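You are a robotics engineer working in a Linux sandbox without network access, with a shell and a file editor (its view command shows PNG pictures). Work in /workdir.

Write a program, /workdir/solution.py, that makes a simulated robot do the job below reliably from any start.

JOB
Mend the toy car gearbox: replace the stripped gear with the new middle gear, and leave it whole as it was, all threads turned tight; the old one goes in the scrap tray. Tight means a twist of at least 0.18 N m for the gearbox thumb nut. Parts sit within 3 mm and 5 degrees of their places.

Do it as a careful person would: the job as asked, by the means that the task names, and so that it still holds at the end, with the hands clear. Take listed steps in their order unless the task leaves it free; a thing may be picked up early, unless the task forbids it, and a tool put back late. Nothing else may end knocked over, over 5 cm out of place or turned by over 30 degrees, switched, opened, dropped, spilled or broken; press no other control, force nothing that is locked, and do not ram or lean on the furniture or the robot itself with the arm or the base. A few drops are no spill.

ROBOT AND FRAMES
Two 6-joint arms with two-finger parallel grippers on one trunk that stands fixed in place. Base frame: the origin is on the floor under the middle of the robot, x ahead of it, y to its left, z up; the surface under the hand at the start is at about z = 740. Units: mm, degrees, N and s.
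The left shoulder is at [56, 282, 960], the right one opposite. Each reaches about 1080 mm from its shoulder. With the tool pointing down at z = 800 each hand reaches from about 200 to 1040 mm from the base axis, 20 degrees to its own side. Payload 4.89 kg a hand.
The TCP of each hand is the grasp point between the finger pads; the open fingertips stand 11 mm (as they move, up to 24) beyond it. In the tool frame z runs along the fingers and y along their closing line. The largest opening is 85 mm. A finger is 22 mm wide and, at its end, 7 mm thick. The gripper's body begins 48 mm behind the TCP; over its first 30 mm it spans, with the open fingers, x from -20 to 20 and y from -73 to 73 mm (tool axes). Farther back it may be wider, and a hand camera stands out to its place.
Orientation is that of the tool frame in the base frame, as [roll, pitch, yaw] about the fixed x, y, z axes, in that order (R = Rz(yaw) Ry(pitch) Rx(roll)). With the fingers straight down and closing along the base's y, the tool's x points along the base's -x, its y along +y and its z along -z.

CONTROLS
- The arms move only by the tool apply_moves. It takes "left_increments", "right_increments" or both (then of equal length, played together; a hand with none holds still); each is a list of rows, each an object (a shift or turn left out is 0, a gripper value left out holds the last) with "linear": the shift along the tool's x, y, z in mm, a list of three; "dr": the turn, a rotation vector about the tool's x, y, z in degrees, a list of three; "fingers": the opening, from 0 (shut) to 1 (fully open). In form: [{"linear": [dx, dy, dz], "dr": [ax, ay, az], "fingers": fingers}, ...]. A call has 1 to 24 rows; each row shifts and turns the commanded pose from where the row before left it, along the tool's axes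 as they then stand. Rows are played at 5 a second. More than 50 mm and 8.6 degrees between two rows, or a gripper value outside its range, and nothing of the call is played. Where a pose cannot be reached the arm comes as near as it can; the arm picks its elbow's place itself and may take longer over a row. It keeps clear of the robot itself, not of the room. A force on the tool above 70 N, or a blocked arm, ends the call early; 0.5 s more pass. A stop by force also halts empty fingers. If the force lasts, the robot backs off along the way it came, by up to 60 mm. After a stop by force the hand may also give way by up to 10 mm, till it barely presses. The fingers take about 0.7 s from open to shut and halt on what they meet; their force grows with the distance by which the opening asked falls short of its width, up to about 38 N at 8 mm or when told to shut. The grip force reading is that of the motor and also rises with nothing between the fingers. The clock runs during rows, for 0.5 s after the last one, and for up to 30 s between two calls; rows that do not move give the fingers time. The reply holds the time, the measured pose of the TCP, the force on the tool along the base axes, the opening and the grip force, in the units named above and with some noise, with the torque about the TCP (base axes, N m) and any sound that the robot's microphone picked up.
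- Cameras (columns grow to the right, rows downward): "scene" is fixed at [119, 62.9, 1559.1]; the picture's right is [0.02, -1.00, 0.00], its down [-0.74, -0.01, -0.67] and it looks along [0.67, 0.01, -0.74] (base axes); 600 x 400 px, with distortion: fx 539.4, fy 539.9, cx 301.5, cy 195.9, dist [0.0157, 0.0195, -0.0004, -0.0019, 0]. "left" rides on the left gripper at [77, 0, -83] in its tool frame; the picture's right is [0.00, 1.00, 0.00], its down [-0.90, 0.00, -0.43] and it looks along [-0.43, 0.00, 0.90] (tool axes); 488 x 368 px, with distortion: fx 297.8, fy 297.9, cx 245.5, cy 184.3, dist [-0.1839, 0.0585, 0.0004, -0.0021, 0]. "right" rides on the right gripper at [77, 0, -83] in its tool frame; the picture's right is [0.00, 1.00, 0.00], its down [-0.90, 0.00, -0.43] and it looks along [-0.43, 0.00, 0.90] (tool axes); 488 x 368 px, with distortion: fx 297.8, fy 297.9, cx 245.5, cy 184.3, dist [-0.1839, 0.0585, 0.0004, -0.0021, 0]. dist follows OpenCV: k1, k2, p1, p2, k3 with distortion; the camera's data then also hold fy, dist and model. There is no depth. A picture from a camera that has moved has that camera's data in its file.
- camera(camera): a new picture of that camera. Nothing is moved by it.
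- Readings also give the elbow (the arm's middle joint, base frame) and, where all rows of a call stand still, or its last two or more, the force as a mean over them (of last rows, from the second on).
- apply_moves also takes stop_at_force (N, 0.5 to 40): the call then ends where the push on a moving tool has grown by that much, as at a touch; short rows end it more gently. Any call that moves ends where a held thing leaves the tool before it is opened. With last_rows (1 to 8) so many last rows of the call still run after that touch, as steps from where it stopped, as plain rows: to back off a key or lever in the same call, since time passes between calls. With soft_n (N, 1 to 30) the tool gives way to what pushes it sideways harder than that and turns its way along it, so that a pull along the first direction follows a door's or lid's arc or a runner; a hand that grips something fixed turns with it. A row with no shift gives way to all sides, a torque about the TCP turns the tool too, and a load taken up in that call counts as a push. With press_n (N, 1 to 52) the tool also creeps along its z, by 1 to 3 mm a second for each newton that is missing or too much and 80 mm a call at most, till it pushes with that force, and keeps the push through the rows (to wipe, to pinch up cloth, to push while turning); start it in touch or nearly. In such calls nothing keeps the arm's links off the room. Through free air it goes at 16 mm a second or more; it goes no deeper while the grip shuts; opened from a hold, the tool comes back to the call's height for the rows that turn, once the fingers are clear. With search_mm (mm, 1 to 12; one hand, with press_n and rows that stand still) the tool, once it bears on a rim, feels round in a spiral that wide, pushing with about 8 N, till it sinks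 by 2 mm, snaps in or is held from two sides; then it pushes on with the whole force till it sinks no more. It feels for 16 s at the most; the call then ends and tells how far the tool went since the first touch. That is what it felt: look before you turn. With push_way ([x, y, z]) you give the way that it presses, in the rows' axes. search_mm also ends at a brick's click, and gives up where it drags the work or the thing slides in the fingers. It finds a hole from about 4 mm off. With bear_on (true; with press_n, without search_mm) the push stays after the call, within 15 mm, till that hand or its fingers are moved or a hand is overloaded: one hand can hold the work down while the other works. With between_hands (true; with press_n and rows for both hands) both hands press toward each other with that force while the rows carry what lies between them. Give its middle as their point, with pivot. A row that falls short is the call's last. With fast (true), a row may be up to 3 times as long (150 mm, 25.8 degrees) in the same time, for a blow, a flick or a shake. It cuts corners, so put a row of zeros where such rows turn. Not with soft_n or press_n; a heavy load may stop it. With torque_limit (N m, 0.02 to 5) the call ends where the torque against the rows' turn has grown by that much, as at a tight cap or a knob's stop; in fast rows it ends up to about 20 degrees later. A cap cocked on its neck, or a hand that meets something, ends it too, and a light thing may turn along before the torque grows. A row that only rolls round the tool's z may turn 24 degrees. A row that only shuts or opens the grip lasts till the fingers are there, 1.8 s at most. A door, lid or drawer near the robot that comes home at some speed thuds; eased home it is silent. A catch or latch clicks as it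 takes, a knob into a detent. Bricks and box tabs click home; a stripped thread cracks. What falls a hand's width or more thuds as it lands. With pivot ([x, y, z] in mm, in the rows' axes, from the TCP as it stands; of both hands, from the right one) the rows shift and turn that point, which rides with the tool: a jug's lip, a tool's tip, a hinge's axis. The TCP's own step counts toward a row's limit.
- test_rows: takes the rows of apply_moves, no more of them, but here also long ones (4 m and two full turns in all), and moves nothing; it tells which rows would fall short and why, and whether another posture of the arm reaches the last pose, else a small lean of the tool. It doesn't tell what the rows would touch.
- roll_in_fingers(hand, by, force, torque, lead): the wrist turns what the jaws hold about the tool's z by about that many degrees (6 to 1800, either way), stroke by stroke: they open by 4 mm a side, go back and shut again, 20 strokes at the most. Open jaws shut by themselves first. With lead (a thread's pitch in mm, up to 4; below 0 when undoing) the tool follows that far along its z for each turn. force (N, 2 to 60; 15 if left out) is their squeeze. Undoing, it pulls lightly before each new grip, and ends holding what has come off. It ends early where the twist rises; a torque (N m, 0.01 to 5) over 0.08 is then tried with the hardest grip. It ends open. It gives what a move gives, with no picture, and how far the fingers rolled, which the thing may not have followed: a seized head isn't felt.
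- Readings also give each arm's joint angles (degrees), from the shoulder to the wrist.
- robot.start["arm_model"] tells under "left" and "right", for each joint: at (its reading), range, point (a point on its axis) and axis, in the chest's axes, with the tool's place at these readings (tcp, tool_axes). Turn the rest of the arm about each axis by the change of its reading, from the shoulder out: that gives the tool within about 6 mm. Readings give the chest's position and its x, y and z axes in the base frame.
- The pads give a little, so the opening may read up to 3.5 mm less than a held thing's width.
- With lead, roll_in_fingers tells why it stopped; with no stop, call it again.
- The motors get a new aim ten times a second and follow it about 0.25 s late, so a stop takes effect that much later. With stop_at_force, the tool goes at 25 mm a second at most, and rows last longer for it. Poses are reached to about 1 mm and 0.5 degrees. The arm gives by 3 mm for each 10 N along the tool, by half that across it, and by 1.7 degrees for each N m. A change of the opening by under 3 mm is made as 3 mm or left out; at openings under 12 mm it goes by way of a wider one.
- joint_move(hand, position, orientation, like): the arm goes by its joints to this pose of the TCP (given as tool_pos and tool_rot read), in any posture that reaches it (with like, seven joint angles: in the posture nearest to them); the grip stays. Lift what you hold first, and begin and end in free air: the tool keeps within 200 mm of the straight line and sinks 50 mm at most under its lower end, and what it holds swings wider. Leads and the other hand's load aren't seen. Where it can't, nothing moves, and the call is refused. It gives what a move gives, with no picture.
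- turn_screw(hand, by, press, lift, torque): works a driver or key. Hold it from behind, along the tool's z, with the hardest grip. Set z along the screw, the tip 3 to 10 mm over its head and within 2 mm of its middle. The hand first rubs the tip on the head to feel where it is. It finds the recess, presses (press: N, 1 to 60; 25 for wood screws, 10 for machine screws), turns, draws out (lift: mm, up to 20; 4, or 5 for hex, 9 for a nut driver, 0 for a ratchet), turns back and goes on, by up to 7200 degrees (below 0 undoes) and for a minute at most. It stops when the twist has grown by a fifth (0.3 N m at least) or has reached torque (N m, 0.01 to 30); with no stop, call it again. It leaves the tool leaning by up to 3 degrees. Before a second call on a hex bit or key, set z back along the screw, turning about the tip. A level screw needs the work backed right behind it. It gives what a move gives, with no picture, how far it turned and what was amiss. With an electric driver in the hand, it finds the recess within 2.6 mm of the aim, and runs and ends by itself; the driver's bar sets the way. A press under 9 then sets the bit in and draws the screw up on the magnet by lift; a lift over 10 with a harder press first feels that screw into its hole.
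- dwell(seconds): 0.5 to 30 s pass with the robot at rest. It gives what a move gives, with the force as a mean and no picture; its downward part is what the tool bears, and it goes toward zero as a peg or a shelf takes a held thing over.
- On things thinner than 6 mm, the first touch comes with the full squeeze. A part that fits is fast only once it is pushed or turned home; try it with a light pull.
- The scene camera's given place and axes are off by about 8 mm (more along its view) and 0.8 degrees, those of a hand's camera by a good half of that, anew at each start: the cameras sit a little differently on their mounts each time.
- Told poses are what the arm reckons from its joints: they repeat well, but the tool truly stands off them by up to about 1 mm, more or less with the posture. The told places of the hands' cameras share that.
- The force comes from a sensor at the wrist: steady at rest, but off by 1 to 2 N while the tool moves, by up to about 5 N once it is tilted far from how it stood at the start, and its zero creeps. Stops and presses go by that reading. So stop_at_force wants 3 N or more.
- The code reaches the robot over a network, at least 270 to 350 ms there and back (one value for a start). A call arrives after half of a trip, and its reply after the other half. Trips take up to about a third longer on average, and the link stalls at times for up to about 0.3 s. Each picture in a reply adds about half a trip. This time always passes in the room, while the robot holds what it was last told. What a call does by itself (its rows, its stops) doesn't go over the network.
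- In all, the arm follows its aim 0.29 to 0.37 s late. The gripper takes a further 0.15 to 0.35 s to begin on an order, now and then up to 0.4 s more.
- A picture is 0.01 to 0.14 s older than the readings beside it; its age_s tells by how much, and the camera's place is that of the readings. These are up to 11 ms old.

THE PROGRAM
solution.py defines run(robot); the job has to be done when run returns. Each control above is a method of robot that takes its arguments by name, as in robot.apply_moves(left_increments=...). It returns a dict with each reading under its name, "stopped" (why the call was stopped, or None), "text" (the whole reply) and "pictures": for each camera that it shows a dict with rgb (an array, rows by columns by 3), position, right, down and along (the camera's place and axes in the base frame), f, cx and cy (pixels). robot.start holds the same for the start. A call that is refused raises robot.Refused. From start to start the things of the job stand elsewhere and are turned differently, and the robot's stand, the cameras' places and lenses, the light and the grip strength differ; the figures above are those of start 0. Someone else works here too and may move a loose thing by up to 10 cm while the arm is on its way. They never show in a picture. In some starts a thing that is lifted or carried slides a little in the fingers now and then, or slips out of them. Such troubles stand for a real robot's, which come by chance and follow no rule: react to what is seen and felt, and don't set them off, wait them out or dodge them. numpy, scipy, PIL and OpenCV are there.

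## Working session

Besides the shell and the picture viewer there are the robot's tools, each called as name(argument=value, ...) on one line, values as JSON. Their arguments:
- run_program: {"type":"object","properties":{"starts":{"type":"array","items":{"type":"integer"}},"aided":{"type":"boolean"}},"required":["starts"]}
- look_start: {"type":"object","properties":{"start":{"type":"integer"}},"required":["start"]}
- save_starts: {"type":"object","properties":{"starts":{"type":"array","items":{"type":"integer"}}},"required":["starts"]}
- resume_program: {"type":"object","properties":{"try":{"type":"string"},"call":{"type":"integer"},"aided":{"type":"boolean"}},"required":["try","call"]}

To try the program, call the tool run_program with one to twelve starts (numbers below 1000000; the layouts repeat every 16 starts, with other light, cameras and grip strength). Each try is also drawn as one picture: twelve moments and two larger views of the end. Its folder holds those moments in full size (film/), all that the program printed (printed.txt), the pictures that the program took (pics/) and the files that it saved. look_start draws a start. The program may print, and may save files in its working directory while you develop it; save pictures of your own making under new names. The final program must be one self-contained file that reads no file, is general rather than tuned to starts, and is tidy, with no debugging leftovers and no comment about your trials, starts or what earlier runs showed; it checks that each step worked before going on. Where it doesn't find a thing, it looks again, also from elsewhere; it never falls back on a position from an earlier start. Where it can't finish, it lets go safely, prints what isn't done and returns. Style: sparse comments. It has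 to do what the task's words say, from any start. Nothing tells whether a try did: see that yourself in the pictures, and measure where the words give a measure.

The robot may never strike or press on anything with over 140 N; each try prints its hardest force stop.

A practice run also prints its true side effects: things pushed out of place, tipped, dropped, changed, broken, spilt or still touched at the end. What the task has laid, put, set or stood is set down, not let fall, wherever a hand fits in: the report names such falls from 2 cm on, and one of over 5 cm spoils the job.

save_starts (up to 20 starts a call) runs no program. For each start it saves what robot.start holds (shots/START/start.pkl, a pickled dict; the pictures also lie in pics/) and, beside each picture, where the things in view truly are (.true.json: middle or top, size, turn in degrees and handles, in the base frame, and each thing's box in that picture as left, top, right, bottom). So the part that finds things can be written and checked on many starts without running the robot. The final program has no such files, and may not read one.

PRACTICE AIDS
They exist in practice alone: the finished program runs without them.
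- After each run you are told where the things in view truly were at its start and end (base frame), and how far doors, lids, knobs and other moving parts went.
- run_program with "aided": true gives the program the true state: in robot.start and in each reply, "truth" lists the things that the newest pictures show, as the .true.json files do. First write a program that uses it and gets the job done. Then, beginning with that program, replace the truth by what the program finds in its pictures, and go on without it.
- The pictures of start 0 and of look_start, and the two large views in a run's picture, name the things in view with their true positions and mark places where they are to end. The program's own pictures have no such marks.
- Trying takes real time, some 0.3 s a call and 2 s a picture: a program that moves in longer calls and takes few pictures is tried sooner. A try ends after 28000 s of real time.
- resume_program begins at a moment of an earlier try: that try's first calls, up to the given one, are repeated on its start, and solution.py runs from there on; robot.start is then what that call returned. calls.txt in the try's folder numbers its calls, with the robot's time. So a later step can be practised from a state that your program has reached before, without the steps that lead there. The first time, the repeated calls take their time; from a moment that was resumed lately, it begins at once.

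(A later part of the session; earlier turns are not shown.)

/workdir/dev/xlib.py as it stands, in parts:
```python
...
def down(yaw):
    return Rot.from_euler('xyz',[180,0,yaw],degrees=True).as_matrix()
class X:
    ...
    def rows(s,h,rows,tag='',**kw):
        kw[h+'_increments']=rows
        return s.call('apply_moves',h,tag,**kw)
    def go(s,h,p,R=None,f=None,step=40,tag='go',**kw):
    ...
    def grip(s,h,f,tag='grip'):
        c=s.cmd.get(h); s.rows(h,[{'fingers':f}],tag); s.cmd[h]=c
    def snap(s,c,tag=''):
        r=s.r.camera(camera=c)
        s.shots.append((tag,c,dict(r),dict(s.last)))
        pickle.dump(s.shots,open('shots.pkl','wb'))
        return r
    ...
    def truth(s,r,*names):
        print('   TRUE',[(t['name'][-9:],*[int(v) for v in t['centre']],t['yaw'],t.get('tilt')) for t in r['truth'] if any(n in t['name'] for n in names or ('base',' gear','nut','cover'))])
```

```bash
cd /workdir; cat $(ls -d runs/* | tail -1)/printed.txt | cut -c1-220 | head -16
```

```text
--- trial 0 0 0
go 644.2 P 660.6 34.5 818.1 R -180.0 0.2 -174.2 F -0.1 0.1 -0.4 T -0.02 -0.03 0.01 gap 23.8 32.6 
go 646.7 P 660.1 34.5 790.0 R -180.0 0.2 -174.2 F 0.4 -0.2 1.1 T 0.05 0.04 0.02 gap 23.8 32.2 stopped in row 1 (left hand): the force on the tool changed by as much
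   TRUE [('rbox base', 670, 36, 766, -174.0, 0), ('irst gear', 695, 39, 758, -174.0, 0), ('ddle gear', 658, 34, 768, 6.0, 0)]
go 649.7 P 659.6 34.2 818.2 R -180.0 0.2 -174.2 F 0.1 -0.2 -0.7 T 0.01 -0.01 0.01 gap 23.8 31.9 
--- trial 0 0 6.4
go 651.0 P 659.6 34.2 818.0 R 180.0 0.2 -167.5 F 0.1 -0.2 -0.7 T 0.02 -0.03 0.01 gap 23.8 32.5 
go 653.5 P 659.9 34.6 789.4 R 180.0 0.2 -167.5 F 0.3 -0.3 0.7 T 0.01 -0.01 0.02 gap 23.8 32.4 stopped in row 1 (left hand): the force on the tool changed by as much
   TRUE [('rbox base', 670, 36, 766, -174.0, 0), ('irst gear', 695, 39, 758, 179.0, 0), ('ddle gear', 657, 34, 768, 12.0, 0)]
go 656.3 P 659.5 34.7 818.3 R 180.0 0.2 -167.5 F 0.0 0.1 -0.7 T -0.04 0.0 0.0 gap 23.8 33.1 
--- trial 0 0 3.2
go 657.6 P 659.5 34.6 818.1 R -180.0 0.2 -170.7 F 0.2 -0.3 -0.7 T 0.03 0.02 0.0 gap 23.8 32.8 
go 660.1 P 659.7 34.5 789.3 R -180.0 0.2 -170.7 F 0.5 -0.2 0.9 T 0.0 0.05 0.01 gap 23.8 32.6 stopped in row 1 (left hand): the force on the tool changed by as much
   TRUE [('rbox base', 670, 36, 766, -174.0, 0), ('irst gear', 695, 39, 758, 179.0, 0), ('ddle gear', 657, 34, 768, 9.0, 0)]
go 662.9 P 659.7 34.7 818.3 R -180.0 0.2 -170.7 F 0.0 -0.1 -0.2 T 0.03 -0.01 -0.01 gap 23.8 32.8 
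--- trial 0 1 0
```

```bash
cd /workdir; cat > dev/e8.py <<'EOF'
def run(robot):
    x=X(robot); h='left'
    R=down(-174); pin=np.array([658.0,34.7,0]); off=np.array([2.3,0,0]); p=pin-R@off
    x.cmd[h]=(np.array([p[0],p[1],790.0]),R)
    x.grip(h,0.42); x.go(h,[p[0],p[1],860],R); x.snap(h)
    def take(p,z,R=R,f=0.42):
        x.go(h,[*p,z+70],R,f=f); x.snap(h); x.go(h,[*p,z],R); 
        x.grip(h,0.0)
        x.go(h,[*p,890],R)
    take([560,110],774.7)
    p=[619.7,30.7]
    x.go(h,[*p,890],R); x.go(h,[*p,832],R); x.snap(h); x.go(h,[*p,798],R,stop_at_force=4); x.grip(h,0.42); x.go(h,[*p,860],R); x.truth(x.snap(h))
    x.go(h,[*p,900],R);x.go(h,[669,-125,900],R)
    take([669,-125],812.3,f=0.7)
    p=[734.0,42.7]; R=down(-174.5)
    x.go(h,[*p,890],R); x.go(h,[*p,870],R); x.snap(h); x.go(h,[*p,812],R,stop_at_force=5); x.truth(x.snap(h)); x.grip(h,0.7); x.go(h,[*p,890],R); x.truth(x.snap(h))
    take([639.5,189.4],768.3,down(180),0.5)
    p=[666.3,75.8]; R=down(180)
    x.go(h,[*p,890],R); x.go(h,[*p,830],R); x.snap(h); x.go(h,[*p,810],R,stop_at_force=3); x.truth(x.snap(h),'nut','base')
EOF
cat dev/xlib.py dev/e8.py > solution.py
```

```text
(no output)
```

resume_program(try="009_start2", call=140, aided=true)

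```text
start 2: the program ran to its end; ended at 707 s after 40 calls; force stops 0; side effects: drive nut0 is still touched; picture: runs/010_start2/film.png
truly, at the start (base frame, mm): gearbox base middle [671.0, 39.0, 766.0], turned -177.0 degrees; middle gear middle [748.0, -174.0, 750.0], turned 84.0 degrees; drive gear middle [621.0, 36.0, 782.0], turned -177.0 degrees; gearbox cover middle [671.0, 39.0, 793.0], turned -177.0 degrees; gearbox thumb nut middle [668.0, 79.0, 793.0], turned -177.0 degrees; gearbox thumb nut middle [673.0, -1.0, 793.0], turned -177.0 degrees; scrap tray inside top [424.0, -99.0, 744.0], turned -135.0 degrees; gearbox leaflet middle [876.0, -321.0, 873.0], turned -145.0 degrees; circuit breaker middle [916.0, 110.0, 777.0], turned -135.0 degrees; circuit breaker middle [946.0, 150.0, 777.0], turned -135.0 degrees; scrap tray middle [424.0, -99.0, 751.0], turned -135.0 degrees
truly, at the end (base frame, mm): gearbox base middle [671.0, 36.0, 766.0], turned -174.0 degrees; drive gear middle [621.0, 30.0, 782.0], turned -175.0 degrees; gearbox cover middle [672.0, 36.0, 793.0], turned -174.0 degrees; gearbox thumb nut middle [666.0, 75.0, 799.0], turned -180.0 degrees; gearbox thumb nut middle [701.0, 190.0, 748.0], turned -180.0 degrees; stripped gear middle [423.0, -100.0, 754.0], turned -174.0 degrees; scrap tray inside top [424.0, -99.0, 744.0], turned -135.0 degrees; circuit breaker middle [916.0, 110.0, 777.0], turned -135.0 degrees; circuit breaker middle [946.0, 150.0, 777.0], turned -135.0 degrees; scrap tray middle [424.0, -99.0, 751.0], turned -135.0 degrees; gearbox leaflet middle [876.0, -321.0, 873.0], turned -145.0 degrees; circuit breaker middle [985.0, 182.0, 777.0], turned -135.0 degrees; earth leakage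 switch middle [1032.0, 57.0, 777.0], turned -135.0 degrees; circuit breaker middle [1018.0, 219.0, 777.0], turned -135.0 degrees; blank module middle [1080.0, 107.0, 773.0], turned -135.0 degrees; circuit breaker middle [1051.0, 257.0, 777.0], turned -135.0 degrees
1 0.0 gap 35.9 0.0 
go 673.6 P 668.6 -125.3 882.0 R -180.0 0.2 -174.2 F -0.3 -0.6 0.1 T 0.09 -0.08 0.0 gap 60.1 0.0 
go 675.6 P 668.3 -125.4 811.9 R 179.9 0.1 -174.2 F -0.1 -0.1 0.5 T -0.01 -0.01 0.02 gap 60.1 0.0 
grip 678.2 P 668.3 -125.3 812.2 R -180.0 0.2 -174.2 F 0.4 -0.6 0.2 T 0.09 -0.1 0.01 gap 36.7 32.3 
go 679.7 P 668.9 -125.7 890.1 R 179.9 0.3 -174.2 F 0.1 0.1 -3.6 T 0.02 -0.06 -0.01 gap 36.7 32.8 
go 681.7 P 733.9 42.3 890.3 R -179.9 -0.2 -174.2 F 0.2 -0.4 -3.1 T 0.05 -0.09 0.02 gap 36.7 32.5 
go 683.0 P 734.4 42.3 870.1 R -180.0 -0.1 -174.7 F 0.1 0.0 -2.6 T 0.01 -0.08 0.03 gap 36.7 32.5 
go 687.0 P 734.9 42.3 818.3 R -180.0 0.0 -174.7 F 0.2 0.1 -1.4 T -0.03 -0.04 0.01 gap 36.7 32.4 stopped in row 2 (left hand): the force on the tool changed by as much
   TRUE [('rbox base', 671, 36, 766, -174.0, 0), ('irst gear', 695, 39, 758, -173.0, 0), ('ddle gear', 658, 34, 768, 6.0, 0), ('rive gear', 620, 30, 782, -174.0, 0), ('box cover', 672, 35, 793, -174.0, 0), ('thumb nut', 639, 189, 748, -180.0, 0), ('thumb nut', 701, 190, 748, -180.0, 0), ('pped gear', 423, -100, 754, -174.0, 0)]
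grip 689.2 P 733.9 42.7 818.2 R -180.0 -0.1 -174.7 F 0.5 0.0 0.6 T 0.02 0.06 0.01 gap 59.3 0.0 
go 690.6 P 733.5 41.8 890.0 R -180.0 -0.1 -174.7 F 0.0 -0.1 -0.2 T 0.01 -0.01 -0.01 gap 59.3 0.0 
   TRUE [('rbox base', 671, 36, 766, -174.0, 0), ('irst gear', 695, 39, 758, -173.0, 0), ('ddle gear', 658, 34, 768, 6.0, 0), ('rive gear', 620, 30, 782, -174.0, 0), ('box cover', 671, 36, 793, -174.0, 0), ('thumb nut', 639, 189, 748, -180.0, 0), ('thumb nut', 701, 190, 748, -180.0, 0), ('pped gear', 423, -100, 754, -174.0, 0)]
go 693.2 P 639.0 188.8 838.3 R 179.8 0.0 -179.8 F 0.2 -0.6 0.0 T 0.12 0.02 0.03 gap 42.5 0.1 
go 695.2 P 639.4 189.2 768.4 R 179.7 -0.1 -179.8 F 0.3 0.0 0.3 T 0.0 0.02 -0.01 gap 42.5 0.0 
grip 697.7 P 639.3 189.2 768.5 R 179.7 0.0 -179.9 F -0.1 0.3 0.5 T -0.03 -0.03 -0.02 gap 25.0 32.7 
go 699.5 P 639.0 189.3 890.5 R 179.7 0.0 -179.9 F 0.6 -0.2 -0.1 T 0.03 0.09 0.01 gap 25.0 32.9 
go 702.1 P 666.2 74.8 890.8 R 179.7 0.0 -179.9 F -0.1 0.1 -0.1 T -0.02 -0.02 0.01 gap 25.0 32.6 
go 703.6 P 666.2 74.9 831.1 R 179.7 0.0 -179.9 F 0.1 -0.1 0.4 T 0.02 -0.02 0.01 gap 25.0 32.6 
go 706.1 P 666.4 75.0 819.4 R 179.7 0.1 -179.9 F -0.3 -0.1 0.6 T 0.01 -0.09 0.04 gap 25.0 33.4 stopped in row 1 (left hand): the force on the tool changed by as much
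   TRUE [('rbox base', 671, 36, 766, -174.0, 0), ('thumb nut', 666, 75, 799, -180.0, 0), ('thumb nut', 701, 190, 748, -180.0, 0)]
```

```bash
cd /workdir; tail -1 $(ls -d runs/* | tail -1)/calls.txt; cat $(ls -d runs/* | tail -1)/printed.txt | cut -c1-320 | head -20
```

```text
180 706.6 s camera
grip 648.5 P 659.9 34.6 789.8 R 180.0 0.2 -174.2 F -0.2 -0.3 0.1 T 0.06 -0.01 0.03 gap 35.5 0.1 
go 649.9 P 660.3 34.3 859.9 R 180.0 0.2 -174.2 F 0.2 0.0 -0.6 T 0.01 0.03 0.0 gap 35.5 0.1 
go 652.4 P 559.8 109.9 845.0 R -179.9 0.3 -174.2 F 0.6 -0.2 0.0 T 0.04 0.07 0.02 gap 35.5 0.0 
go 654.5 P 559.7 110.0 774.7 R 179.9 0.1 -174.2 F -0.1 0.0 0.6 T -0.03 -0.03 0.02 gap 35.5 0.0 
grip 656.4 P 559.6 110.0 774.7 R 179.9 0.2 -174.2 F -0.1 -0.4 0.4 T 0.03 -0.03 0.01 gap 20.7 32.6 
go 658.0 P 559.6 109.9 890.1 R 180.0 0.1 -174.2 F 0.1 -0.5 -0.8 T 0.06 0.0 -0.01 gap 20.7 33.1 
go 659.7 P 619.1 30.2 890.1 R 179.9 0.1 -174.2 F 0.2 0.0 0.0 T 0.0 0.02 0.01 gap 20.7 32.8 
go 661.2 P 619.1 30.1 831.5 R 179.9 0.1 -174.2 F 0.1 -0.5 -0.1 T 0.05 -0.01 0.03 gap 20.7 32.9 
go 664.3 P 619.3 30.1 802.4 R 179.9 0.2 -174.2 F -0.1 -0.2 1.0 T 0.0 -0.06 0.02 gap 20.7 33.4 stopped in row 1 (left hand): the force on the tool changed by as much
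grip 666.1 P 619.3 30.1 802.4 R 180.0 0.2 -174.2 F -0.1 -0.3 0.4 T 0.01 -0.02 0.02 gap 35.9 0.0 
go 667.6 P 619.3 30.3 860.1 R 180.0 0.2 -174.2 F -0.1 -0.2 -0.5 T 0.03 -0.03 0.02 gap 35.9 0.0 
   TRUE [('rbox base', 671, 36, 766, -174.0, 0), ('irst gear', 695, 39, 758, -173.0, 0), ('ddle gear', 658, 34, 768, 6.0, 0), ('rive gear', 620, 30, 782, -174.0, 0), ('box cover', 605, -133, 786, -173.0, 0), ('thumb nut', 639, 189, 748, -180.0, 0), ('thumb nut', 701, 190, 748, -180.0, 0), ('pped gear', 423, -100, 754, 
go 669.5 P 619.4 29.9 899.6 R 180.0 0.2 -174.2 F 0.1 0.1 -0.2 T -0.02 0.04 -0.01 gap 35.9 0.0 
go 671.6 P 669.1 -125.6 899.4 R 179.8 0.1 -174.2 F 0.0 0.0 -0.2 T -0.01 -0.01 0.0 gap 35.9 0.0 
go 673.6 P 668.6 -125.3 882.0 R -180.0 0.2 -174.2 F -0.3 -0.6 0.1 T 0.09 -0.08 0.0 gap 60.1 0.0 
go 675.6 P 668.3 -125.4 811.9 R 179.9 0.1 -174.2 F -0.1 -0.1 0.5 T -0.01 -0.01 0.02 gap 60.1 0.0 
grip 678.2 P 668.3 -125.3 812.2 R -180.0 0.2 -174.2 F 0.4 -0.6 0.2 T 0.09 -0.1 0.01 gap 36.7 32.3 
go 679.7 P 668.9 -125.7 890.1 R 179.9 0.3 -174.2 F 0.1 0.1 -3.6 T 0.02 -0.06 -0.01 gap 36.7 32.8 
go 681.7 P 733.9 42.3 890.3 R -179.9 -0.2 -174.2 F 0.2 -0.4 -3.1 T 0.05 -0.09 0.02 gap 36.7 32.5 
go 683.0 P 734.4 42.3 870.1 R -180.0 -0.1 -174.7 F 0.1 0.0 -2.6 T 0.01 -0.08 0.03 gap 36.7 32.5 
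```

```bash
cd /workdir; cat > dev/e9.py <<'EOF'
def run(robot):
    x=X(robot); h='left'
    def roll(a,n): return [{'dr':[0,0,a/n]}]*n
    x.rows(h,[{'linear':[0,0,0.8]}]+roll(168,7),'first',torque_limit=0.12)
    x.truth(x.snap(h),'nut','base')
    for i in range(9):
        x.rows(h,[{'fingers':0.39}]+roll(-300,5),'back',fast=True)
        x.rows(h,[{'fingers':0.0},{'linear':[0,0,0.83]}],'grip')
        x.rows(h,roll(300,13),'turn',torque_limit=0.12)
        st=x.last['stopped']
        x.truth(x.snap(h),'nut','base')
        if st: break
EOF
sed -i 's/roll(-300,5)/roll(-300,12)/' dev/e9.py
cat dev/xlib.py dev/e9.py > solution.py
```

```text
(no output)
```

resume_program(try="010_start2", call=179, aided=true)

```text
start 2: the program ran to its end; ended at 783 s after 30 calls; force stops 0; side effects: drive nut0 is still touched; picture: runs/011_start2/film.png
truly, at the start (base frame, mm): gearbox base middle [671.0, 39.0, 766.0], turned -177.0 degrees; middle gear middle [748.0, -174.0, 750.0], turned 84.0 degrees; drive gear middle [621.0, 36.0, 782.0], turned -177.0 degrees; gearbox cover middle [671.0, 39.0, 793.0], turned -177.0 degrees; gearbox thumb nut middle [668.0, 79.0, 793.0], turned -177.0 degrees; gearbox thumb nut middle [673.0, -1.0, 793.0], turned -177.0 degrees; scrap tray inside top [424.0, -99.0, 744.0], turned -135.0 degrees; gearbox leaflet middle [876.0, -321.0, 873.0], turned -145.0 degrees; circuit breaker middle [916.0, 110.0, 777.0], turned -135.0 degrees; circuit breaker middle [946.0, 150.0, 777.0], turned -135.0 degrees; scrap tray middle [424.0, -99.0, 751.0], turned -135.0 degrees
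truly, at the end (base frame, mm): gearbox base middle [679.0, 37.0, 766.0], turned -164.0 degrees; drive gear middle [630.0, 22.0, 782.0], turned -164.0 degrees; gearbox cover middle [679.0, 37.0, 793.0], turned -164.0 degrees; gearbox thumb nut middle [666.0, 75.0, 793.0], turned -175.0 degrees; gearbox thumb nut middle [701.0, 190.0, 748.0], turned -180.0 degrees; stripped gear middle [423.0, -100.0, 754.0], turned -174.0 degrees; scrap tray inside top [424.0, -99.0, 744.0], turned -135.0 degrees; circuit breaker middle [916.0, 110.0, 777.0], turned -135.0 degrees; circuit breaker middle [946.0, 150.0, 777.0], turned -135.0 degrees; scrap tray middle [424.0, -99.0, 751.0], turned -135.0 degrees; gearbox leaflet middle [876.0, -321.0, 873.0], turned -145.0 degrees; circuit breaker middle [985.0, 182.0, 777.0], turned -135.0 degrees; earth leakage switch middle [1032.0, 57.0, 777.0], turned -135.0 degrees; circuit breaker middle [1018.0, 219.0, 777.0], turned -135.0 degrees; blank module middle [1080.0, 107.0, 773.0], turned -135.0 degrees; circuit breaker middle [1051.0, 257.0, 777.0], turned -135.0 degrees
.2 T 0.07 0.02 -0.01 gap 33.5 0.0 
grip 725.4 P 666.3 75.0 818.2 R 179.9 0.2 -48.1 F -0.3 -0.2 2.8 T 0.04 0.01 -0.01 gap 25.7 33.1 
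turn 729.0 P 666.6 75.5 817.4 R 179.9 0.1 11.8 F 0.2 -0.3 3.1 T 0.02 -0.03 0.03 gap 25.7 32.4 
   TRUE [('rbox base', 671, 36, 766, -174.0, 0), ('thumb nut', 666, 75, 797, 132.0, 0), ('thumb nut', 701, 190, 748, -180.0, 0)]
back 733.6 P 666.1 75.6 817.3 R 179.8 0.1 -48.0 F 0.0 0.0 0.2 T 0.02 -0.01 0.01 gap 33.5 0.1 
grip 735.7 P 666.1 75.5 817.4 R 179.9 0.0 -48.0 F -0.5 0.1 2.9 T 0.03 -0.03 0.03 gap 25.0 32.8 
turn 739.3 P 666.4 75.3 816.3 R 179.9 0.0 12.1 F 0.5 -0.1 0.6 T -0.02 -0.02 0.03 gap 25.0 32.6 
   TRUE [('rbox base', 671, 36, 766, -174.0, 0), ('thumb nut', 666, 75, 796, -168.0, 0), ('thumb nut', 701, 190, 748, -180.0, 0)]
back 743.9 P 666.4 75.2 816.0 R 179.9 0.2 -48.2 F 0.2 0.1 0.3 T -0.03 0.03 0.02 gap 33.9 0.0 
grip 745.8 P 666.3 75.2 816.1 R 179.9 0.2 -48.2 F -0.2 0.3 2.9 T -0.01 0.02 0.02 gap 25.7 32.9 
turn 749.4 P 666.2 75.2 815.4 R 180.0 0.1 11.9 F 0.1 0.3 0.2 T -0.05 -0.02 0.05 gap 25.7 33.0 
   TRUE [('rbox base', 671, 36, 766, -174.0, 0), ('thumb nut', 666, 75, 796, -108.0, 0), ('thumb nut', 701, 190, 748, -180.0, 0)]
back 753.8 P 666.3 75.0 815.6 R 179.8 0.2 -48.4 F 0.4 0.0 0.1 T 0.01 0.04 -0.01 gap 33.5 0.1 
grip 756.1 P 666.4 75.0 815.7 R 179.8 0.2 -48.4 F 0.1 0.3 3.2 T 0.0 0.03 0.0 gap 26.1 33.3 
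turn 760.6 P 666.3 75.2 814.9 R 179.8 -0.1 11.8 F 0.4 0.2 0.8 T -0.04 -0.03 0.05 gap 26.1 32.4 
   TRUE [('rbox base', 671, 36, 766, -174.0, 0), ('thumb nut', 666, 75, 795, -48.0, 0), ('thumb nut', 701, 190, 748, -180.0, 0)]
back 765.2 P 666.0 75.1 814.5 R -180.0 0.2 -48.3 F -0.2 0.3 0.2 T -0.04 -0.03 0.0 gap 33.5 0.0 
grip 767.1 P 666.0 75.1 814.6 R -180.0 0.2 -48.3 F -0.1 0.4 2.7 T -0.01 0.03 -0.01 gap 25.0 32.9 
turn 772.4 P 666.3 75.2 813.6 R 180.0 0.2 11.9 F 0.1 -0.1 0.3 T 0.0 -0.02 0.04 gap 25.0 33.0 
   TRUE [('rbox base', 671, 36, 766, -174.0, 0), ('thumb nut', 666, 75, 794, 12.0, 0), ('thumb nut', 701, 190, 748, -180.0, 0)]
back 777.0 P 666.2 75.2 813.6 R -180.0 0.1 -48.3 F 0.0 0.1 0.4 T 0.0 -0.02 0.01 gap 33.9 0.1 
grip 779.0 P 666.2 75.1 813.6 R -180.0 0.2 -48.3 F -0.2 0.2 3.0 T 0.01 0.0 0.01 gap 25.7 32.2 
turn 782.0 P 666.1 75.3 813.1 R -179.9 0.1 112.3 F -0.1 0.3 2.1 T -0.09 0.18 -0.1 gap 25.0 33.2 stopped in row 11 (left hand): the torque grew by the amount asked; th
   TRUE [('rbox base', 678, 37, 766, -164.0, 0), ('thumb nut', 666, 75, 793, -175.0, 0), ('thumb nut', 701, 190, 748, -180.0, 0)]
```

```bash
cd /workdir; tail -1 $(ls -d runs/* | tail -1)/calls.txt; cat $(ls -d runs/* | tail -1)/printed.txt | cut -c1-320 | head -20
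```

```text
209 782.4 s camera
first 708.9 P 665.8 76.0 818.9 R 179.9 0.0 12.0 F 0.3 0.3 0.5 T 0.06 0.02 0.05 gap 25.0 32.6 
   TRUE [('rbox base', 672, 36, 766, -174.0, 0), ('thumb nut', 667, 76, 799, 12.0, 0), ('thumb nut', 701, 190, 748, -180.0, 0)]
back 713.5 P 666.7 75.1 818.5 R -180.0 0.2 -48.0 F 0.3 -0.3 0.3 T 0.03 0.01 0.01 gap 33.9 0.0 
grip 715.3 P 666.7 75.2 818.5 R -180.0 0.2 -48.1 F -0.2 0.2 3.0 T 0.04 -0.01 0.01 gap 25.7 32.8 
turn 719.0 P 666.3 75.3 817.9 R -179.9 0.0 12.1 F 0.4 -0.3 0.4 T -0.02 -0.02 0.04 gap 25.7 32.9 
   TRUE [('rbox base', 671, 35, 766, -174.0, 0), ('thumb nut', 666, 75, 798, 72.0, 0), ('thumb nut', 701, 190, 748, -180.0, 0)]
back 723.5 P 666.4 75.1 818.1 R 179.9 0.2 -48.1 F 0.2 -0.6 0.2 T 0.07 0.02 -0.01 gap 33.5 0.0 
grip 725.4 P 666.3 75.0 818.2 R 179.9 0.2 -48.1 F -0.3 -0.2 2.8 T 0.04 0.01 -0.01 gap 25.7 33.1 
turn 729.0 P 666.6 75.5 817.4 R 179.9 0.1 11.8 F 0.2 -0.3 3.1 T 0.02 -0.03 0.03 gap 25.7 32.4 
   TRUE [('rbox base', 671, 36, 766, -174.0, 0), ('thumb nut', 666, 75, 797, 132.0, 0), ('thumb nut', 701, 190, 748, -180.0, 0)]
back 733.6 P 666.1 75.6 817.3 R 179.8 0.1 -48.0 F 0.0 0.0 0.2 T 0.02 -0.01 0.01 gap 33.5 0.1 
grip 735.7 P 666.1 75.5 817.4 R 179.9 0.0 -48.0 F -0.5 0.1 2.9 T 0.03 -0.03 0.03 gap 25.0 32.8 
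turn 739.3 P 666.4 75.3 816.3 R 179.9 0.0 12.1 F 0.5 -0.1 0.6 T -0.02 -0.02 0.03 gap 25.0 32.6 
   TRUE [('rbox base', 671, 36, 766, -174.0, 0), ('thumb nut', 666, 75, 796, -168.0, 0), ('thumb nut', 701, 190, 748, -180.0, 0)]
back 743.9 P 666.4 75.2 816.0 R 179.9 0.2 -48.2 F 0.2 0.1 0.3 T -0.03 0.03 0.02 gap 33.9 0.0 
grip 745.8 P 666.3 75.2 816.1 R 179.9 0.2 -48.2 F -0.2 0.3 2.9 T -0.01 0.02 0.02 gap 25.7 32.9 
turn 749.4 P 666.2 75.2 815.4 R 180.0 0.1 11.9 F 0.1 0.3 0.2 T -0.05 -0.02 0.05 gap 25.7 33.0 
   TRUE [('rbox base', 671, 36, 766, -174.0, 0), ('thumb nut', 666, 75, 796, -108.0, 0), ('thumb nut', 701, 190, 748, -180.0, 0)]
back 753.8 P 666.3 75.0 815.6 R 179.8 0.2 -48.4 F 0.4 0.0 0.1 T 0.01 0.04 -0.01 gap 33.5 0.1 
grip 756.1 P 666.4 75.0 815.7 R 179.8 0.2 -48.4 F 0.1 0.3 3.2 T 0.0 0.03 0.0 gap 26.1 33.3 
```

```bash
cd /workdir; sed -i "s/\[:70\])/[:200])/" dev/xlib.py; cat > dev/e10.py <<'EOF'
def run(robot):
    x=X(robot); h='left'
    def roll(a,n): return [{'dr':[0,0,a/n]}]*n
    x.rows(h,roll(130,6)+[{}]*3,'turn')
    x.rows(h,[{'linear':[0,0,2]}]*3+[{}]*3,'press')
    for i in range(24):
        x.rows(h,roll(6,1)+[{}]*4,'t')
        if i%4==3: x.truth(x.snap(h),'nut','base')
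EOF
cat dev/xlib.py dev/e10.py > solution.py
```

```text
(no output)
```

resume_program(try="011_start2", call=207, aided=true)

```text
start 2: the program ran to its end; ended at 838 s after 32 calls; force stops 0; side effects: drive nut0 is still touched; picture: runs/012_start2/film.png
truly, at the start (base frame, mm): gearbox base middle [671.0, 39.0, 766.0], turned -177.0 degrees; middle gear middle [748.0, -174.0, 750.0], turned 84.0 degrees; drive gear middle [621.0, 36.0, 782.0], turned -177.0 degrees; gearbox cover middle [671.0, 39.0, 793.0], turned -177.0 degrees; gearbox thumb nut middle [668.0, 79.0, 793.0], turned -177.0 degrees; gearbox thumb nut middle [673.0, -1.0, 793.0], turned -177.0 degrees; scrap tray inside top [424.0, -99.0, 744.0], turned -135.0 degrees; gearbox leaflet middle [876.0, -321.0, 873.0], turned -145.0 degrees; circuit breaker middle [916.0, 110.0, 777.0], turned -135.0 degrees; circuit breaker middle [946.0, 150.0, 777.0], turned -135.0 degrees; scrap tray middle [424.0, -99.0, 751.0], turned -135.0 degrees
truly, at the end (base frame, mm): gearbox base middle [649.0, 40.0, 766.0], turned 151.0 degrees; drive gear middle [604.0, 65.0, 782.0], turned 150.0 degrees; gearbox cover middle [649.0, 40.0, 793.0], turned 150.0 degrees; gearbox thumb nut middle [668.0, 75.0, 793.0], turned 114.0 degrees; gearbox thumb nut middle [701.0, 190.0, 748.0], turned -180.0 degrees; stripped gear middle [423.0, -100.0, 754.0], turned -174.0 degrees; scrap tray inside top [424.0, -99.0, 744.0], turned -135.0 degrees; circuit breaker middle [916.0, 110.0, 777.0], turned -135.0 degrees; circuit breaker middle [946.0, 150.0, 777.0], turned -135.0 degrees; scrap tray middle [424.0, -99.0, 751.0], turned -135.0 degrees; gearbox leaflet middle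 [876.0, -321.0, 873.0], turned -145.0 degrees; circuit breaker middle [985.0, 182.0, 777.0], turned -135.0 degrees; earth leakage switch middle [1032.0, 57.0, 777.0], turned -135.0 degrees; circuit breaker middle [1018.0, 219.0, 777.0], turned -135.0 degrees; blank module middle [1080.0, 107.0, 773.0], turned -135.0 degrees; circuit breaker middle [1051.0, 257.0, 777.0], turned -135.0 degrees
 74.6 813.1 R 180.0 0.1 151.9 F -1.2 0.7 15.1 T -0.08 -0.02 -0.01 gap 25.7 32.2 
t 798.1 P 666.8 74.6 813.0 R 180.0 0.1 145.7 F -1.0 0.6 14.6 T -0.07 -0.03 0.03 gap 25.7 32.9 
t 800.2 P 666.8 74.6 813.0 R 179.9 0.3 139.8 F -1.0 0.5 15.0 T 0.0 0.09 0.02 gap 25.7 33.2 
t 802.2 P 666.9 74.6 813.0 R -180.0 0.1 133.9 F -1.2 0.8 14.8 T -0.05 -0.04 0.01 gap 25.7 32.8 
   TRUE [('rbox base', 672, 35, 766, -174.0, 0), ('thumb nut', 667, 75, 793, -165.0, 0), ('thumb nut', 701, 190, 748, -180.0, 0)]
t 804.8 P 667.0 74.6 812.9 R 180.0 0.1 127.6 F -1.0 0.4 14.7 T -0.02 -0.01 0.04 gap 25.7 32.6 
t 806.8 P 667.1 74.5 812.9 R 180.0 0.0 121.8 F -1.1 0.4 15.0 T -0.02 -0.04 0.09 gap 25.7 33.1 
t 808.9 P 667.1 74.7 812.4 R -180.0 0.1 115.6 F -0.5 -0.2 13.4 T 0.09 0.09 -0.02 gap 25.7 32.4 
t 810.9 P 667.2 74.6 811.9 R 179.9 0.2 109.8 F -0.6 -0.2 13.2 T 0.0 -0.02 0.12 gap 25.0 33.4 
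   TRUE [('rbox base', 672, 35, 766, -174.0, 0), ('thumb nut', 667, 75, 793, 179.0, 0), ('thumb nut', 701, 190, 748, -180.0, 0)]
t 813.6 P 667.3 74.6 812.0 R -180.0 0.1 104.1 F -0.8 0.1 12.9 T -0.05 -0.07 0.19 gap 25.0 32.9 
t 815.7 P 667.3 74.7 811.9 R 179.8 0.2 98.0 F -0.5 0.1 13.4 T 0.0 0.11 0.22 gap 25.0 32.9 
t 817.7 P 667.3 74.7 811.8 R 179.8 0.3 92.2 F -0.5 0.0 12.7 T 0.03 0.09 0.26 gap 25.0 32.7 
t 819.8 P 667.4 74.7 811.7 R 179.9 0.2 86.4 F -0.3 0.2 13.4 T 0.02 0.12 0.32 gap 25.0 32.9 
   TRUE [('rbox base', 672, 35, 766, -175.0, 0), ('thumb nut', 668, 75, 793, 159.0, 0), ('thumb nut', 701, 190, 748, -180.0, 0)]
t 822.5 P 667.5 74.7 811.6 R 180.0 0.1 80.3 F -0.2 0.6 12.7 T -0.1 0.03 0.35 gap 25.0 32.3 
t 824.6 P 667.3 75.1 811.5 R 179.8 0.2 74.2 F 0.2 0.2 10.2 T -0.09 -0.15 0.28 gap 25.4 32.6 
t 826.8 P 667.4 74.9 811.3 R 180.0 0.1 68.3 F 2.5 0.2 9.5 T 0.13 0.12 0.28 gap 25.4 32.6 
t 828.8 P 667.4 75.0 811.2 R -180.0 0.1 62.3 F -0.3 -0.1 11.1 T 0.04 -0.03 0.27 gap 25.4 32.8 
   TRUE [('rbox base', 663, 36, 766, 172.0, 0), ('thumb nut', 668, 75, 793, 138.0, 0), ('thumb nut', 701, 190, 748, -180.0, 0)]
t 831.4 P 667.4 75.1 811.2 R 179.8 0.0 56.3 F 1.5 -0.4 9.2 T 0.02 0.02 0.28 gap 25.4 32.8 
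t 833.5 P 667.2 74.5 811.2 R 179.8 0.0 50.3 F -0.7 0.0 11.3 T -0.06 -0.11 0.33 gap 25.4 33.0 
t 835.5 P 667.6 74.6 811.2 R 179.8 0.0 44.4 F 0.9 -0.3 10.0 T -0.04 -0.08 0.32 gap 25.4 32.9 
t 837.5 P 667.0 75.0 811.2 R 179.8 0.0 38.3 F -0.4 0.3 10.8 T 0.02 0.05 0.26 gap 25.4 33.0 
   TRUE [('rbox base', 649, 40, 766, 151.0, 0), ('thumb nut', 668, 75, 793, 114.0, 0), ('thumb nut', 701, 190, 748, -180.0, 0)]
```

```bash
cd /workdir; cat $(ls -d runs/* | tail -1)/printed.txt | cut -c1-320 | head -16
```

```text
turn 782.8 P 665.9 75.3 813.3 R -180.0 0.1 -178.2 F -0.5 0.1 2.7 T 0.04 -0.02 0.01 gap 25.7 32.6 
press 785.0 P 665.9 75.3 813.3 R -180.0 0.1 -178.2 F -3.4 1.8 15.8 T 0.04 0.13 -0.01 gap 25.7 32.5 
t 787.1 P 666.1 75.2 813.3 R -180.0 0.2 176.0 F -3.1 1.9 15.8 T 0.04 0.15 0.03 gap 25.7 32.8 
t 789.2 P 666.2 75.1 813.2 R -180.0 0.1 169.6 F -3.3 1.5 15.5 T 0.05 0.11 0.01 gap 25.7 32.9 
t 791.3 P 666.4 75.1 813.2 R -180.0 0.1 163.8 F -3.6 1.9 15.6 T 0.03 0.07 0.03 gap 25.7 33.0 
t 793.3 P 666.5 75.1 813.2 R 180.0 0.2 157.7 F -3.3 2.0 15.6 T 0.0 0.15 0.04 gap 25.7 32.8 
   TRUE [('rbox base', 672, 35, 766, -174.0, 0), ('thumb nut', 667, 75, 793, -142.0, 0), ('thumb nut', 701, 190, 748, -180.0, 0)]
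t 796.0 P 666.8 74.6 813.1 R 180.0 0.1 151.9 F -1.2 0.7 15.1 T -0.08 -0.02 -0.01 gap 25.7 32.2 
t 798.1 P 666.8 74.6 813.0 R 180.0 0.1 145.7 F -1.0 0.6 14.6 T -0.07 -0.03 0.03 gap 25.7 32.9 
t 800.2 P 666.8 74.6 813.0 R 179.9 0.3 139.8 F -1.0 0.5 15.0 T 0.0 0.09 0.02 gap 25.7 33.2 
t 802.2 P 666.9 74.6 813.0 R -180.0 0.1 133.9 F -1.2 0.8 14.8 T -0.05 -0.04 0.01 gap 25.7 32.8 
   TRUE [('rbox base', 672, 35, 766, -174.0, 0), ('thumb nut', 667, 75, 793, -165.0, 0), ('thumb nut', 701, 190, 748, -180.0, 0)]
t 804.8 P 667.0 74.6 812.9 R 180.0 0.1 127.6 F -1.0 0.4 14.7 T -0.02 -0.01 0.04 gap 25.7 32.6 
t 806.8 P 667.1 74.5 812.9 R 180.0 0.0 121.8 F -1.1 0.4 15.0 T -0.02 -0.04 0.09 gap 25.7 33.1 
t 808.9 P 667.1 74.7 812.4 R -180.0 0.1 115.6 F -0.5 -0.2 13.4 T 0.09 0.09 -0.02 gap 25.7 32.4 
t 810.9 P 667.2 74.6 811.9 R 179.9 0.2 109.8 F -0.6 -0.2 13.2 T 0.0 -0.02 0.12 gap 25.0 33.4 
```

```bash
cd /workdir; cat > dev/e10.py <<'EOF'
def run(robot):
    x=X(robot); h='left'
    def roll(a,n): return [{'dr':[0,0,a/n]}]*n
    x.rows(h,roll(170,8)+[{}]*3,'turn')
    x.rows(h,[{'linear':[0,0,2]}]*5+[{}]*3,'press')
    print(x.last['text'])
    for i in range(14):
        x.rows(h,roll(10,1)+[{}]*4,'t')
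        if i%2==1: x.truth(x.snap(h),'nut','base')
EOF
cat dev/xlib.py dev/e10.py > solution.py
```

```text
(no output)
```

resume_program(try="011_start2", call=207, aided=true)

```text
start 2: the program ran to its end; ended at 819 s after 23 calls; force stops 0; side effects: drive cover is still touched; drive nut0 is still touched; picture: runs/013_start2/film.png
truly, at the start (base frame, mm): gearbox base middle [671.0, 39.0, 766.0], turned -177.0 degrees; middle gear middle [748.0, -174.0, 750.0], turned 84.0 degrees; drive gear middle [621.0, 36.0, 782.0], turned -177.0 degrees; gearbox cover middle [671.0, 39.0, 793.0], turned -177.0 degrees; gearbox thumb nut middle [668.0, 79.0, 793.0], turned -177.0 degrees; gearbox thumb nut middle [673.0, -1.0, 793.0], turned -177.0 degrees; scrap tray inside top [424.0, -99.0, 744.0], turned -135.0 degrees; gearbox leaflet middle [876.0, -321.0, 873.0], turned -145.0 degrees; circuit breaker middle [916.0, 110.0, 777.0], turned -135.0 degrees; circuit breaker middle [946.0, 150.0, 777.0], turned -135.0 degrees; scrap tray middle [424.0, -99.0, 751.0], turned -135.0 degrees
truly, at the end (base frame, mm): gearbox base middle [671.0, 35.0, 766.0], turned 180.0 degrees; drive gear middle [620.0, 35.0, 782.0], turned 179.0 degrees; gearbox cover middle [671.0, 35.0, 792.0], turned 180.0 degrees; gearbox thumb nut middle [670.0, 75.0, 793.0], turned 106.0 degrees; gearbox thumb nut middle [701.0, 190.0, 748.0], turned -180.0 degrees; stripped gear middle [423.0, -100.0, 754.0], turned -174.0 degrees; scrap tray inside top [424.0, -99.0, 744.0], turned -135.0 degrees; circuit breaker middle [916.0, 110.0, 777.0], turned -135.0 degrees; circuit breaker middle [946.0, 150.0, 777.0], turned -135.0 degrees; scrap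 tray middle [424.0, -99.0, 751.0], turned -135.0 degrees; gearbox leaflet middle [876.0, -321.0, 873.0], turned -145.0 degrees; circuit breaker middle [985.0, 182.0, 777.0], turned -135.0 degrees; earth leakage switch middle [1032.0, 57.0, 777.0], turned -135.0 degrees; circuit breaker middle [1018.0, 219.0, 777.0], turned -135.0 degrees; blank module middle [1080.0, 107.0, 773.0], turned -135.0 degrees; circuit breaker middle [1051.0, 257.0, 777.0], turned -135.0 degrees
85.0
right_grasp_force: 0.0
right_joint angles: [2.1, 17.1, 0.0, 79.1, 96.4, 90.0, 2.2]
right_elbow: [185.0, -408.0, 1366.0]
left joints allow a turn about the tool's z of: [150.0, -190.0]
chest position: [-0.9, -0.0, 960.1]
chest axes: [[1.0, 0.0, 0.0007], [0.0, 1.0, 0.0], [-0.0007, 0.0, 1.0]]
t 788.0 P 666.7 74.9 810.6 R 180.0 0.2 131.6 F -2.1 1.1 18.8 T -0.04 0.09 0.02 gap 25.4 32.9 
t 790.0 P 666.7 74.8 810.4 R 179.9 0.4 121.8 F -1.9 0.9 19.6 T 0.01 0.11 0.01 gap 25.4 31.9 
   TRUE [('rbox base', 672, 35, 766, -174.0, 0), ('thumb nut', 667, 75, 793, -170.0, 0), ('thumb nut', 701, 190, 748, -180.0, 0)]
t 792.7 P 666.9 74.7 810.1 R -180.0 0.2 112.0 F -2.4 0.8 18.8 T -0.02 0.02 0.06 gap 25.0 33.0 
t 794.7 P 667.0 74.2 810.0 R -179.9 0.1 102.2 F -1.6 0.6 16.8 T -0.05 0.08 0.17 gap 25.0 32.8 
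   TRUE [('rbox base', 672, 35, 766, -174.0, 0), ('thumb nut', 667, 75, 793, 173.0, 0), ('thumb nut', 701, 190, 748, -180.0, 0)]
t 797.2 P 666.9 74.3 809.8 R 179.8 0.3 92.2 F -2.0 0.6 17.2 T -0.02 0.03 0.27 gap 25.0 33.4 
t 799.2 P 667.0 74.2 809.6 R -180.0 0.1 82.4 F -2.8 -1.7 17.6 T 0.07 0.1 0.34 gap 25.0 32.6 
   TRUE [('rbox base', 672, 35, 766, -175.0, 0), ('thumb nut', 667, 75, 793, 157.0, 0), ('thumb nut', 701, 190, 748, -180.0, 0)]
t 801.9 P 667.3 74.5 809.2 R 179.8 0.2 72.5 F -1.9 0.7 15.3 T -0.06 -0.05 0.36 gap 25.4 33.0 
t 803.9 P 666.9 74.4 808.4 R 179.9 0.1 61.8 F -1.1 0.2 14.4 T 0.05 0.1 0.14 gap 25.7 33.0 
   TRUE [('rbox base', 672, 35, 766, -175.0, 0), ('thumb nut', 668, 75, 793, 144.0, 0), ('thumb nut', 701, 190, 748, -180.0, 0)]
t 806.6 P 666.9 74.5 808.4 R 179.8 0.1 52.1 F -0.4 0.0 13.2 T 0.06 0.14 0.2 gap 25.7 32.5 
t 808.8 P 666.8 74.6 808.4 R 179.8 0.0 42.2 F -0.5 -0.3 13.2 T 0.1 0.15 0.22 gap 25.7 32.6 
   TRUE [('rbox base', 672, 35, 766, -175.0, 0), ('thumb nut', 668, 75, 793, 124.0, 0), ('thumb nut', 701, 190, 748, -180.0, 0)]
t 811.4 P 666.8 74.7 808.4 R 179.8 0.0 32.3 F -0.9 0.3 13.0 T 0.01 0.1 0.22 gap 25.7 32.6 
t 813.5 P 666.5 74.7 808.3 R 179.8 0.0 22.4 F -1.3 -0.1 13.8 T 0.06 0.16 0.23 gap 25.7 32.7 
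   TRUE [('rbox base', 671, 35, 766, -178.0, 0), ('thumb nut', 668, 75, 793, 109.0, 0), ('thumb nut', 701, 190, 748, -180.0, 0)]
t 816.1 P 665.9 74.8 808.3 R 179.9 0.0 12.1 F -4.0 -0.4 14.3 T 0.08 0.08 0.25 gap 25.7 32.8 
t 818.2 P 667.4 75.1 808.1 R 179.6 -0.2 2.0 F -0.5 0.6 13.4 T -0.27 -0.1 0.18 gap 25.4 33.2 
   TRUE [('rbox base', 671, 35, 766, 180.0, 0), ('thumb nut', 670, 75, 793, 106.0, 0), ('thumb nut', 701, 190, 748, -180.0, 0)]
```

```bash
cd /workdir; cat $(ls -d runs/* | tail -1)/printed.txt | cut -c1-200 | grep -v right_ | head -24
```

```text
turn 783.2 P 665.9 75.4 813.2 R -180.0 0.1 141.6 F -0.3 0.6 2.8 T -0.03 -0.03 -0.02 gap 25.7 32.6 
press 785.9 P 666.2 75.2 812.8 R -180.0 0.3 141.6 F -6.1 3.1 23.9 T 0.01 0.05 -0.03 gap 25.7 32.8 
time: 785.9
left_tool_pos: [666.2, 75.2, 812.8]
left_tool_rot: [-180.0, 0.3, 141.6]
left_wrist_force: [-6.1, 3.1, 23.9]
left_mean force: [-6.05, 3.19, 23.74]
left_ft_torque: [0.01, 0.05, -0.03]
left_finger_gap: 25.7
left_grasp_force: 32.8
left_joint angles: [18.5, 39.4, 0.0, 87.4, 127.0, 89.9, -19.9]
left_elbow: [312.8, 328.1, 1289.0]
left joints allow a turn about the tool's z of: [150.0, -190.0]
chest position: [-0.9, -0.0, 960.1]
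chest axes: [[1.0, 0.0, 0.0007], [0.0, 1.0, 0.0], [-0.0007, 0.0, 1.0]]
t 788.0 P 666.7 74.9 810.6 R 180.0 0.2 131.6 F -2.1 1.1 18.8 T -0.04 0.09 0.02 gap 25.4 32.9 
t 790.0 P 666.7 74.8 810.4 R 179.9 0.4 121.8 F -1.9 0.9 19.6 T 0.01 0.11 0.01 gap 25.4 31.9 
   TRUE [('rbox base', 672, 35, 766, -174.0, 0), ('thumb nut', 667, 75, 793, -170.0, 0), ('thumb nut', 701, 190, 748, -180.0, 0)]
t 792.7 P 666.9 74.7 810.1 R -180.0 0.2 112.0 F -2.4 0.8 18.8 T -0.02 0.02 0.06 gap 25.0 33.0 
t 794.7 P 667.0 74.2 810.0 R -179.9 0.1 102.2 F -1.6 0.6 16.8 T -0.05 0.08 0.17 gap 25.0 32.8 
   TRUE [('rbox base', 672, 35, 766, -174.0, 0), ('thumb nut', 667, 75, 793, 173.0, 0), ('thumb nut', 701, 190, 748, -180.0, 0)]
t 797.2 P 666.9 74.3 809.8 R 179.8 0.3 92.2 F -2.0 0.6 17.2 T -0.02 0.03 0.27 gap 25.0 33.4 
t 799.2 P 667.0 74.2 809.6 R -180.0 0.1 82.4 F -2.8 -1.7 17.6 T 0.07 0.1 0.34 gap 25.0 32.6 
   TRUE [('rbox base', 672, 35, 766, -175.0, 0), ('thumb nut', 667, 75, 793, 157.0, 0), ('thumb nut', 701, 190, 748, -180.0, 0)]
```

save_starts(starts=[16,17,18,19,20,21,22,23,24,25,26,27,28,29,30,31,35,37,51,67])

```text
shots/16: start.pkl, pics/000_scene.true.json, pics/000_right.true.json, pics/000_left.true.json
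shots/17: start.pkl, pics/000_scene.true.json, pics/000_right.true.json, pics/000_left.true.json
shots/18: start.pkl, pics/000_scene.true.json, pics/000_right.true.json, pics/000_left.true.json
shots/19: start.pkl, pics/000_scene.true.json, pics/000_right.true.json, pics/000_left.true.json
shots/20: start.pkl, pics/000_scene.true.json, pics/000_right.true.json, pics/000_left.true.json
shots/21: start.pkl, pics/000_scene.true.json, pics/000_right.true.json, pics/000_left.true.json
shots/22: start.pkl, pics/000_scene.true.json, pics/000_right.true.json, pics/000_left.true.json
shots/23: start.pkl, pics/000_scene.true.json, pics/000_right.true.json, pics/000_left.true.json
shots/24: start.pkl, pics/000_scene.true.json, pics/000_right.true.json, pics/000_left.true.json
shots/25: start.pkl, pics/000_scene.true.json, pics/000_right.true.json, pics/000_left.true.json
shots/26: start.pkl, pics/000_scene.true.json, pics/000_right.true.json, pics/000_left.true.json
shots/27: start.pkl, pics/000_scene.true.json, pics/000_right.true.json, pics/000_left.true.json
shots/28: start.pkl, pics/000_scene.true.json, pics/000_right.true.json, pics/000_left.true.json
shots/29: start.pkl, pics/000_scene.true.json, pics/000_right.true.json, pics/000_left.true.json
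shots/30: start.pkl, pics/000_scene.true.json, pics/000_right.true.json, pics/000_left.true.json
shots/31: start.pkl, pics/000_scene.true.json, pics/000_right.true.json, pics/000_left.true.json
shots/35: start.pkl, pics/000_scene.true.json, pics/000_right.true.json, pics/000_left.true.json
shots/37: start.pkl, pics/000_scene.true.json, pics/000_right.true.json, pics/000_left.true.json
shots/51: start.pkl, pics/000_scene.true.json, pics/000_right.true.json, pics/000_left.true.json
shots/67: start.pkl, pics/000_scene.true.json, pics/000_right.true.json, pics/000_left.true.json
```

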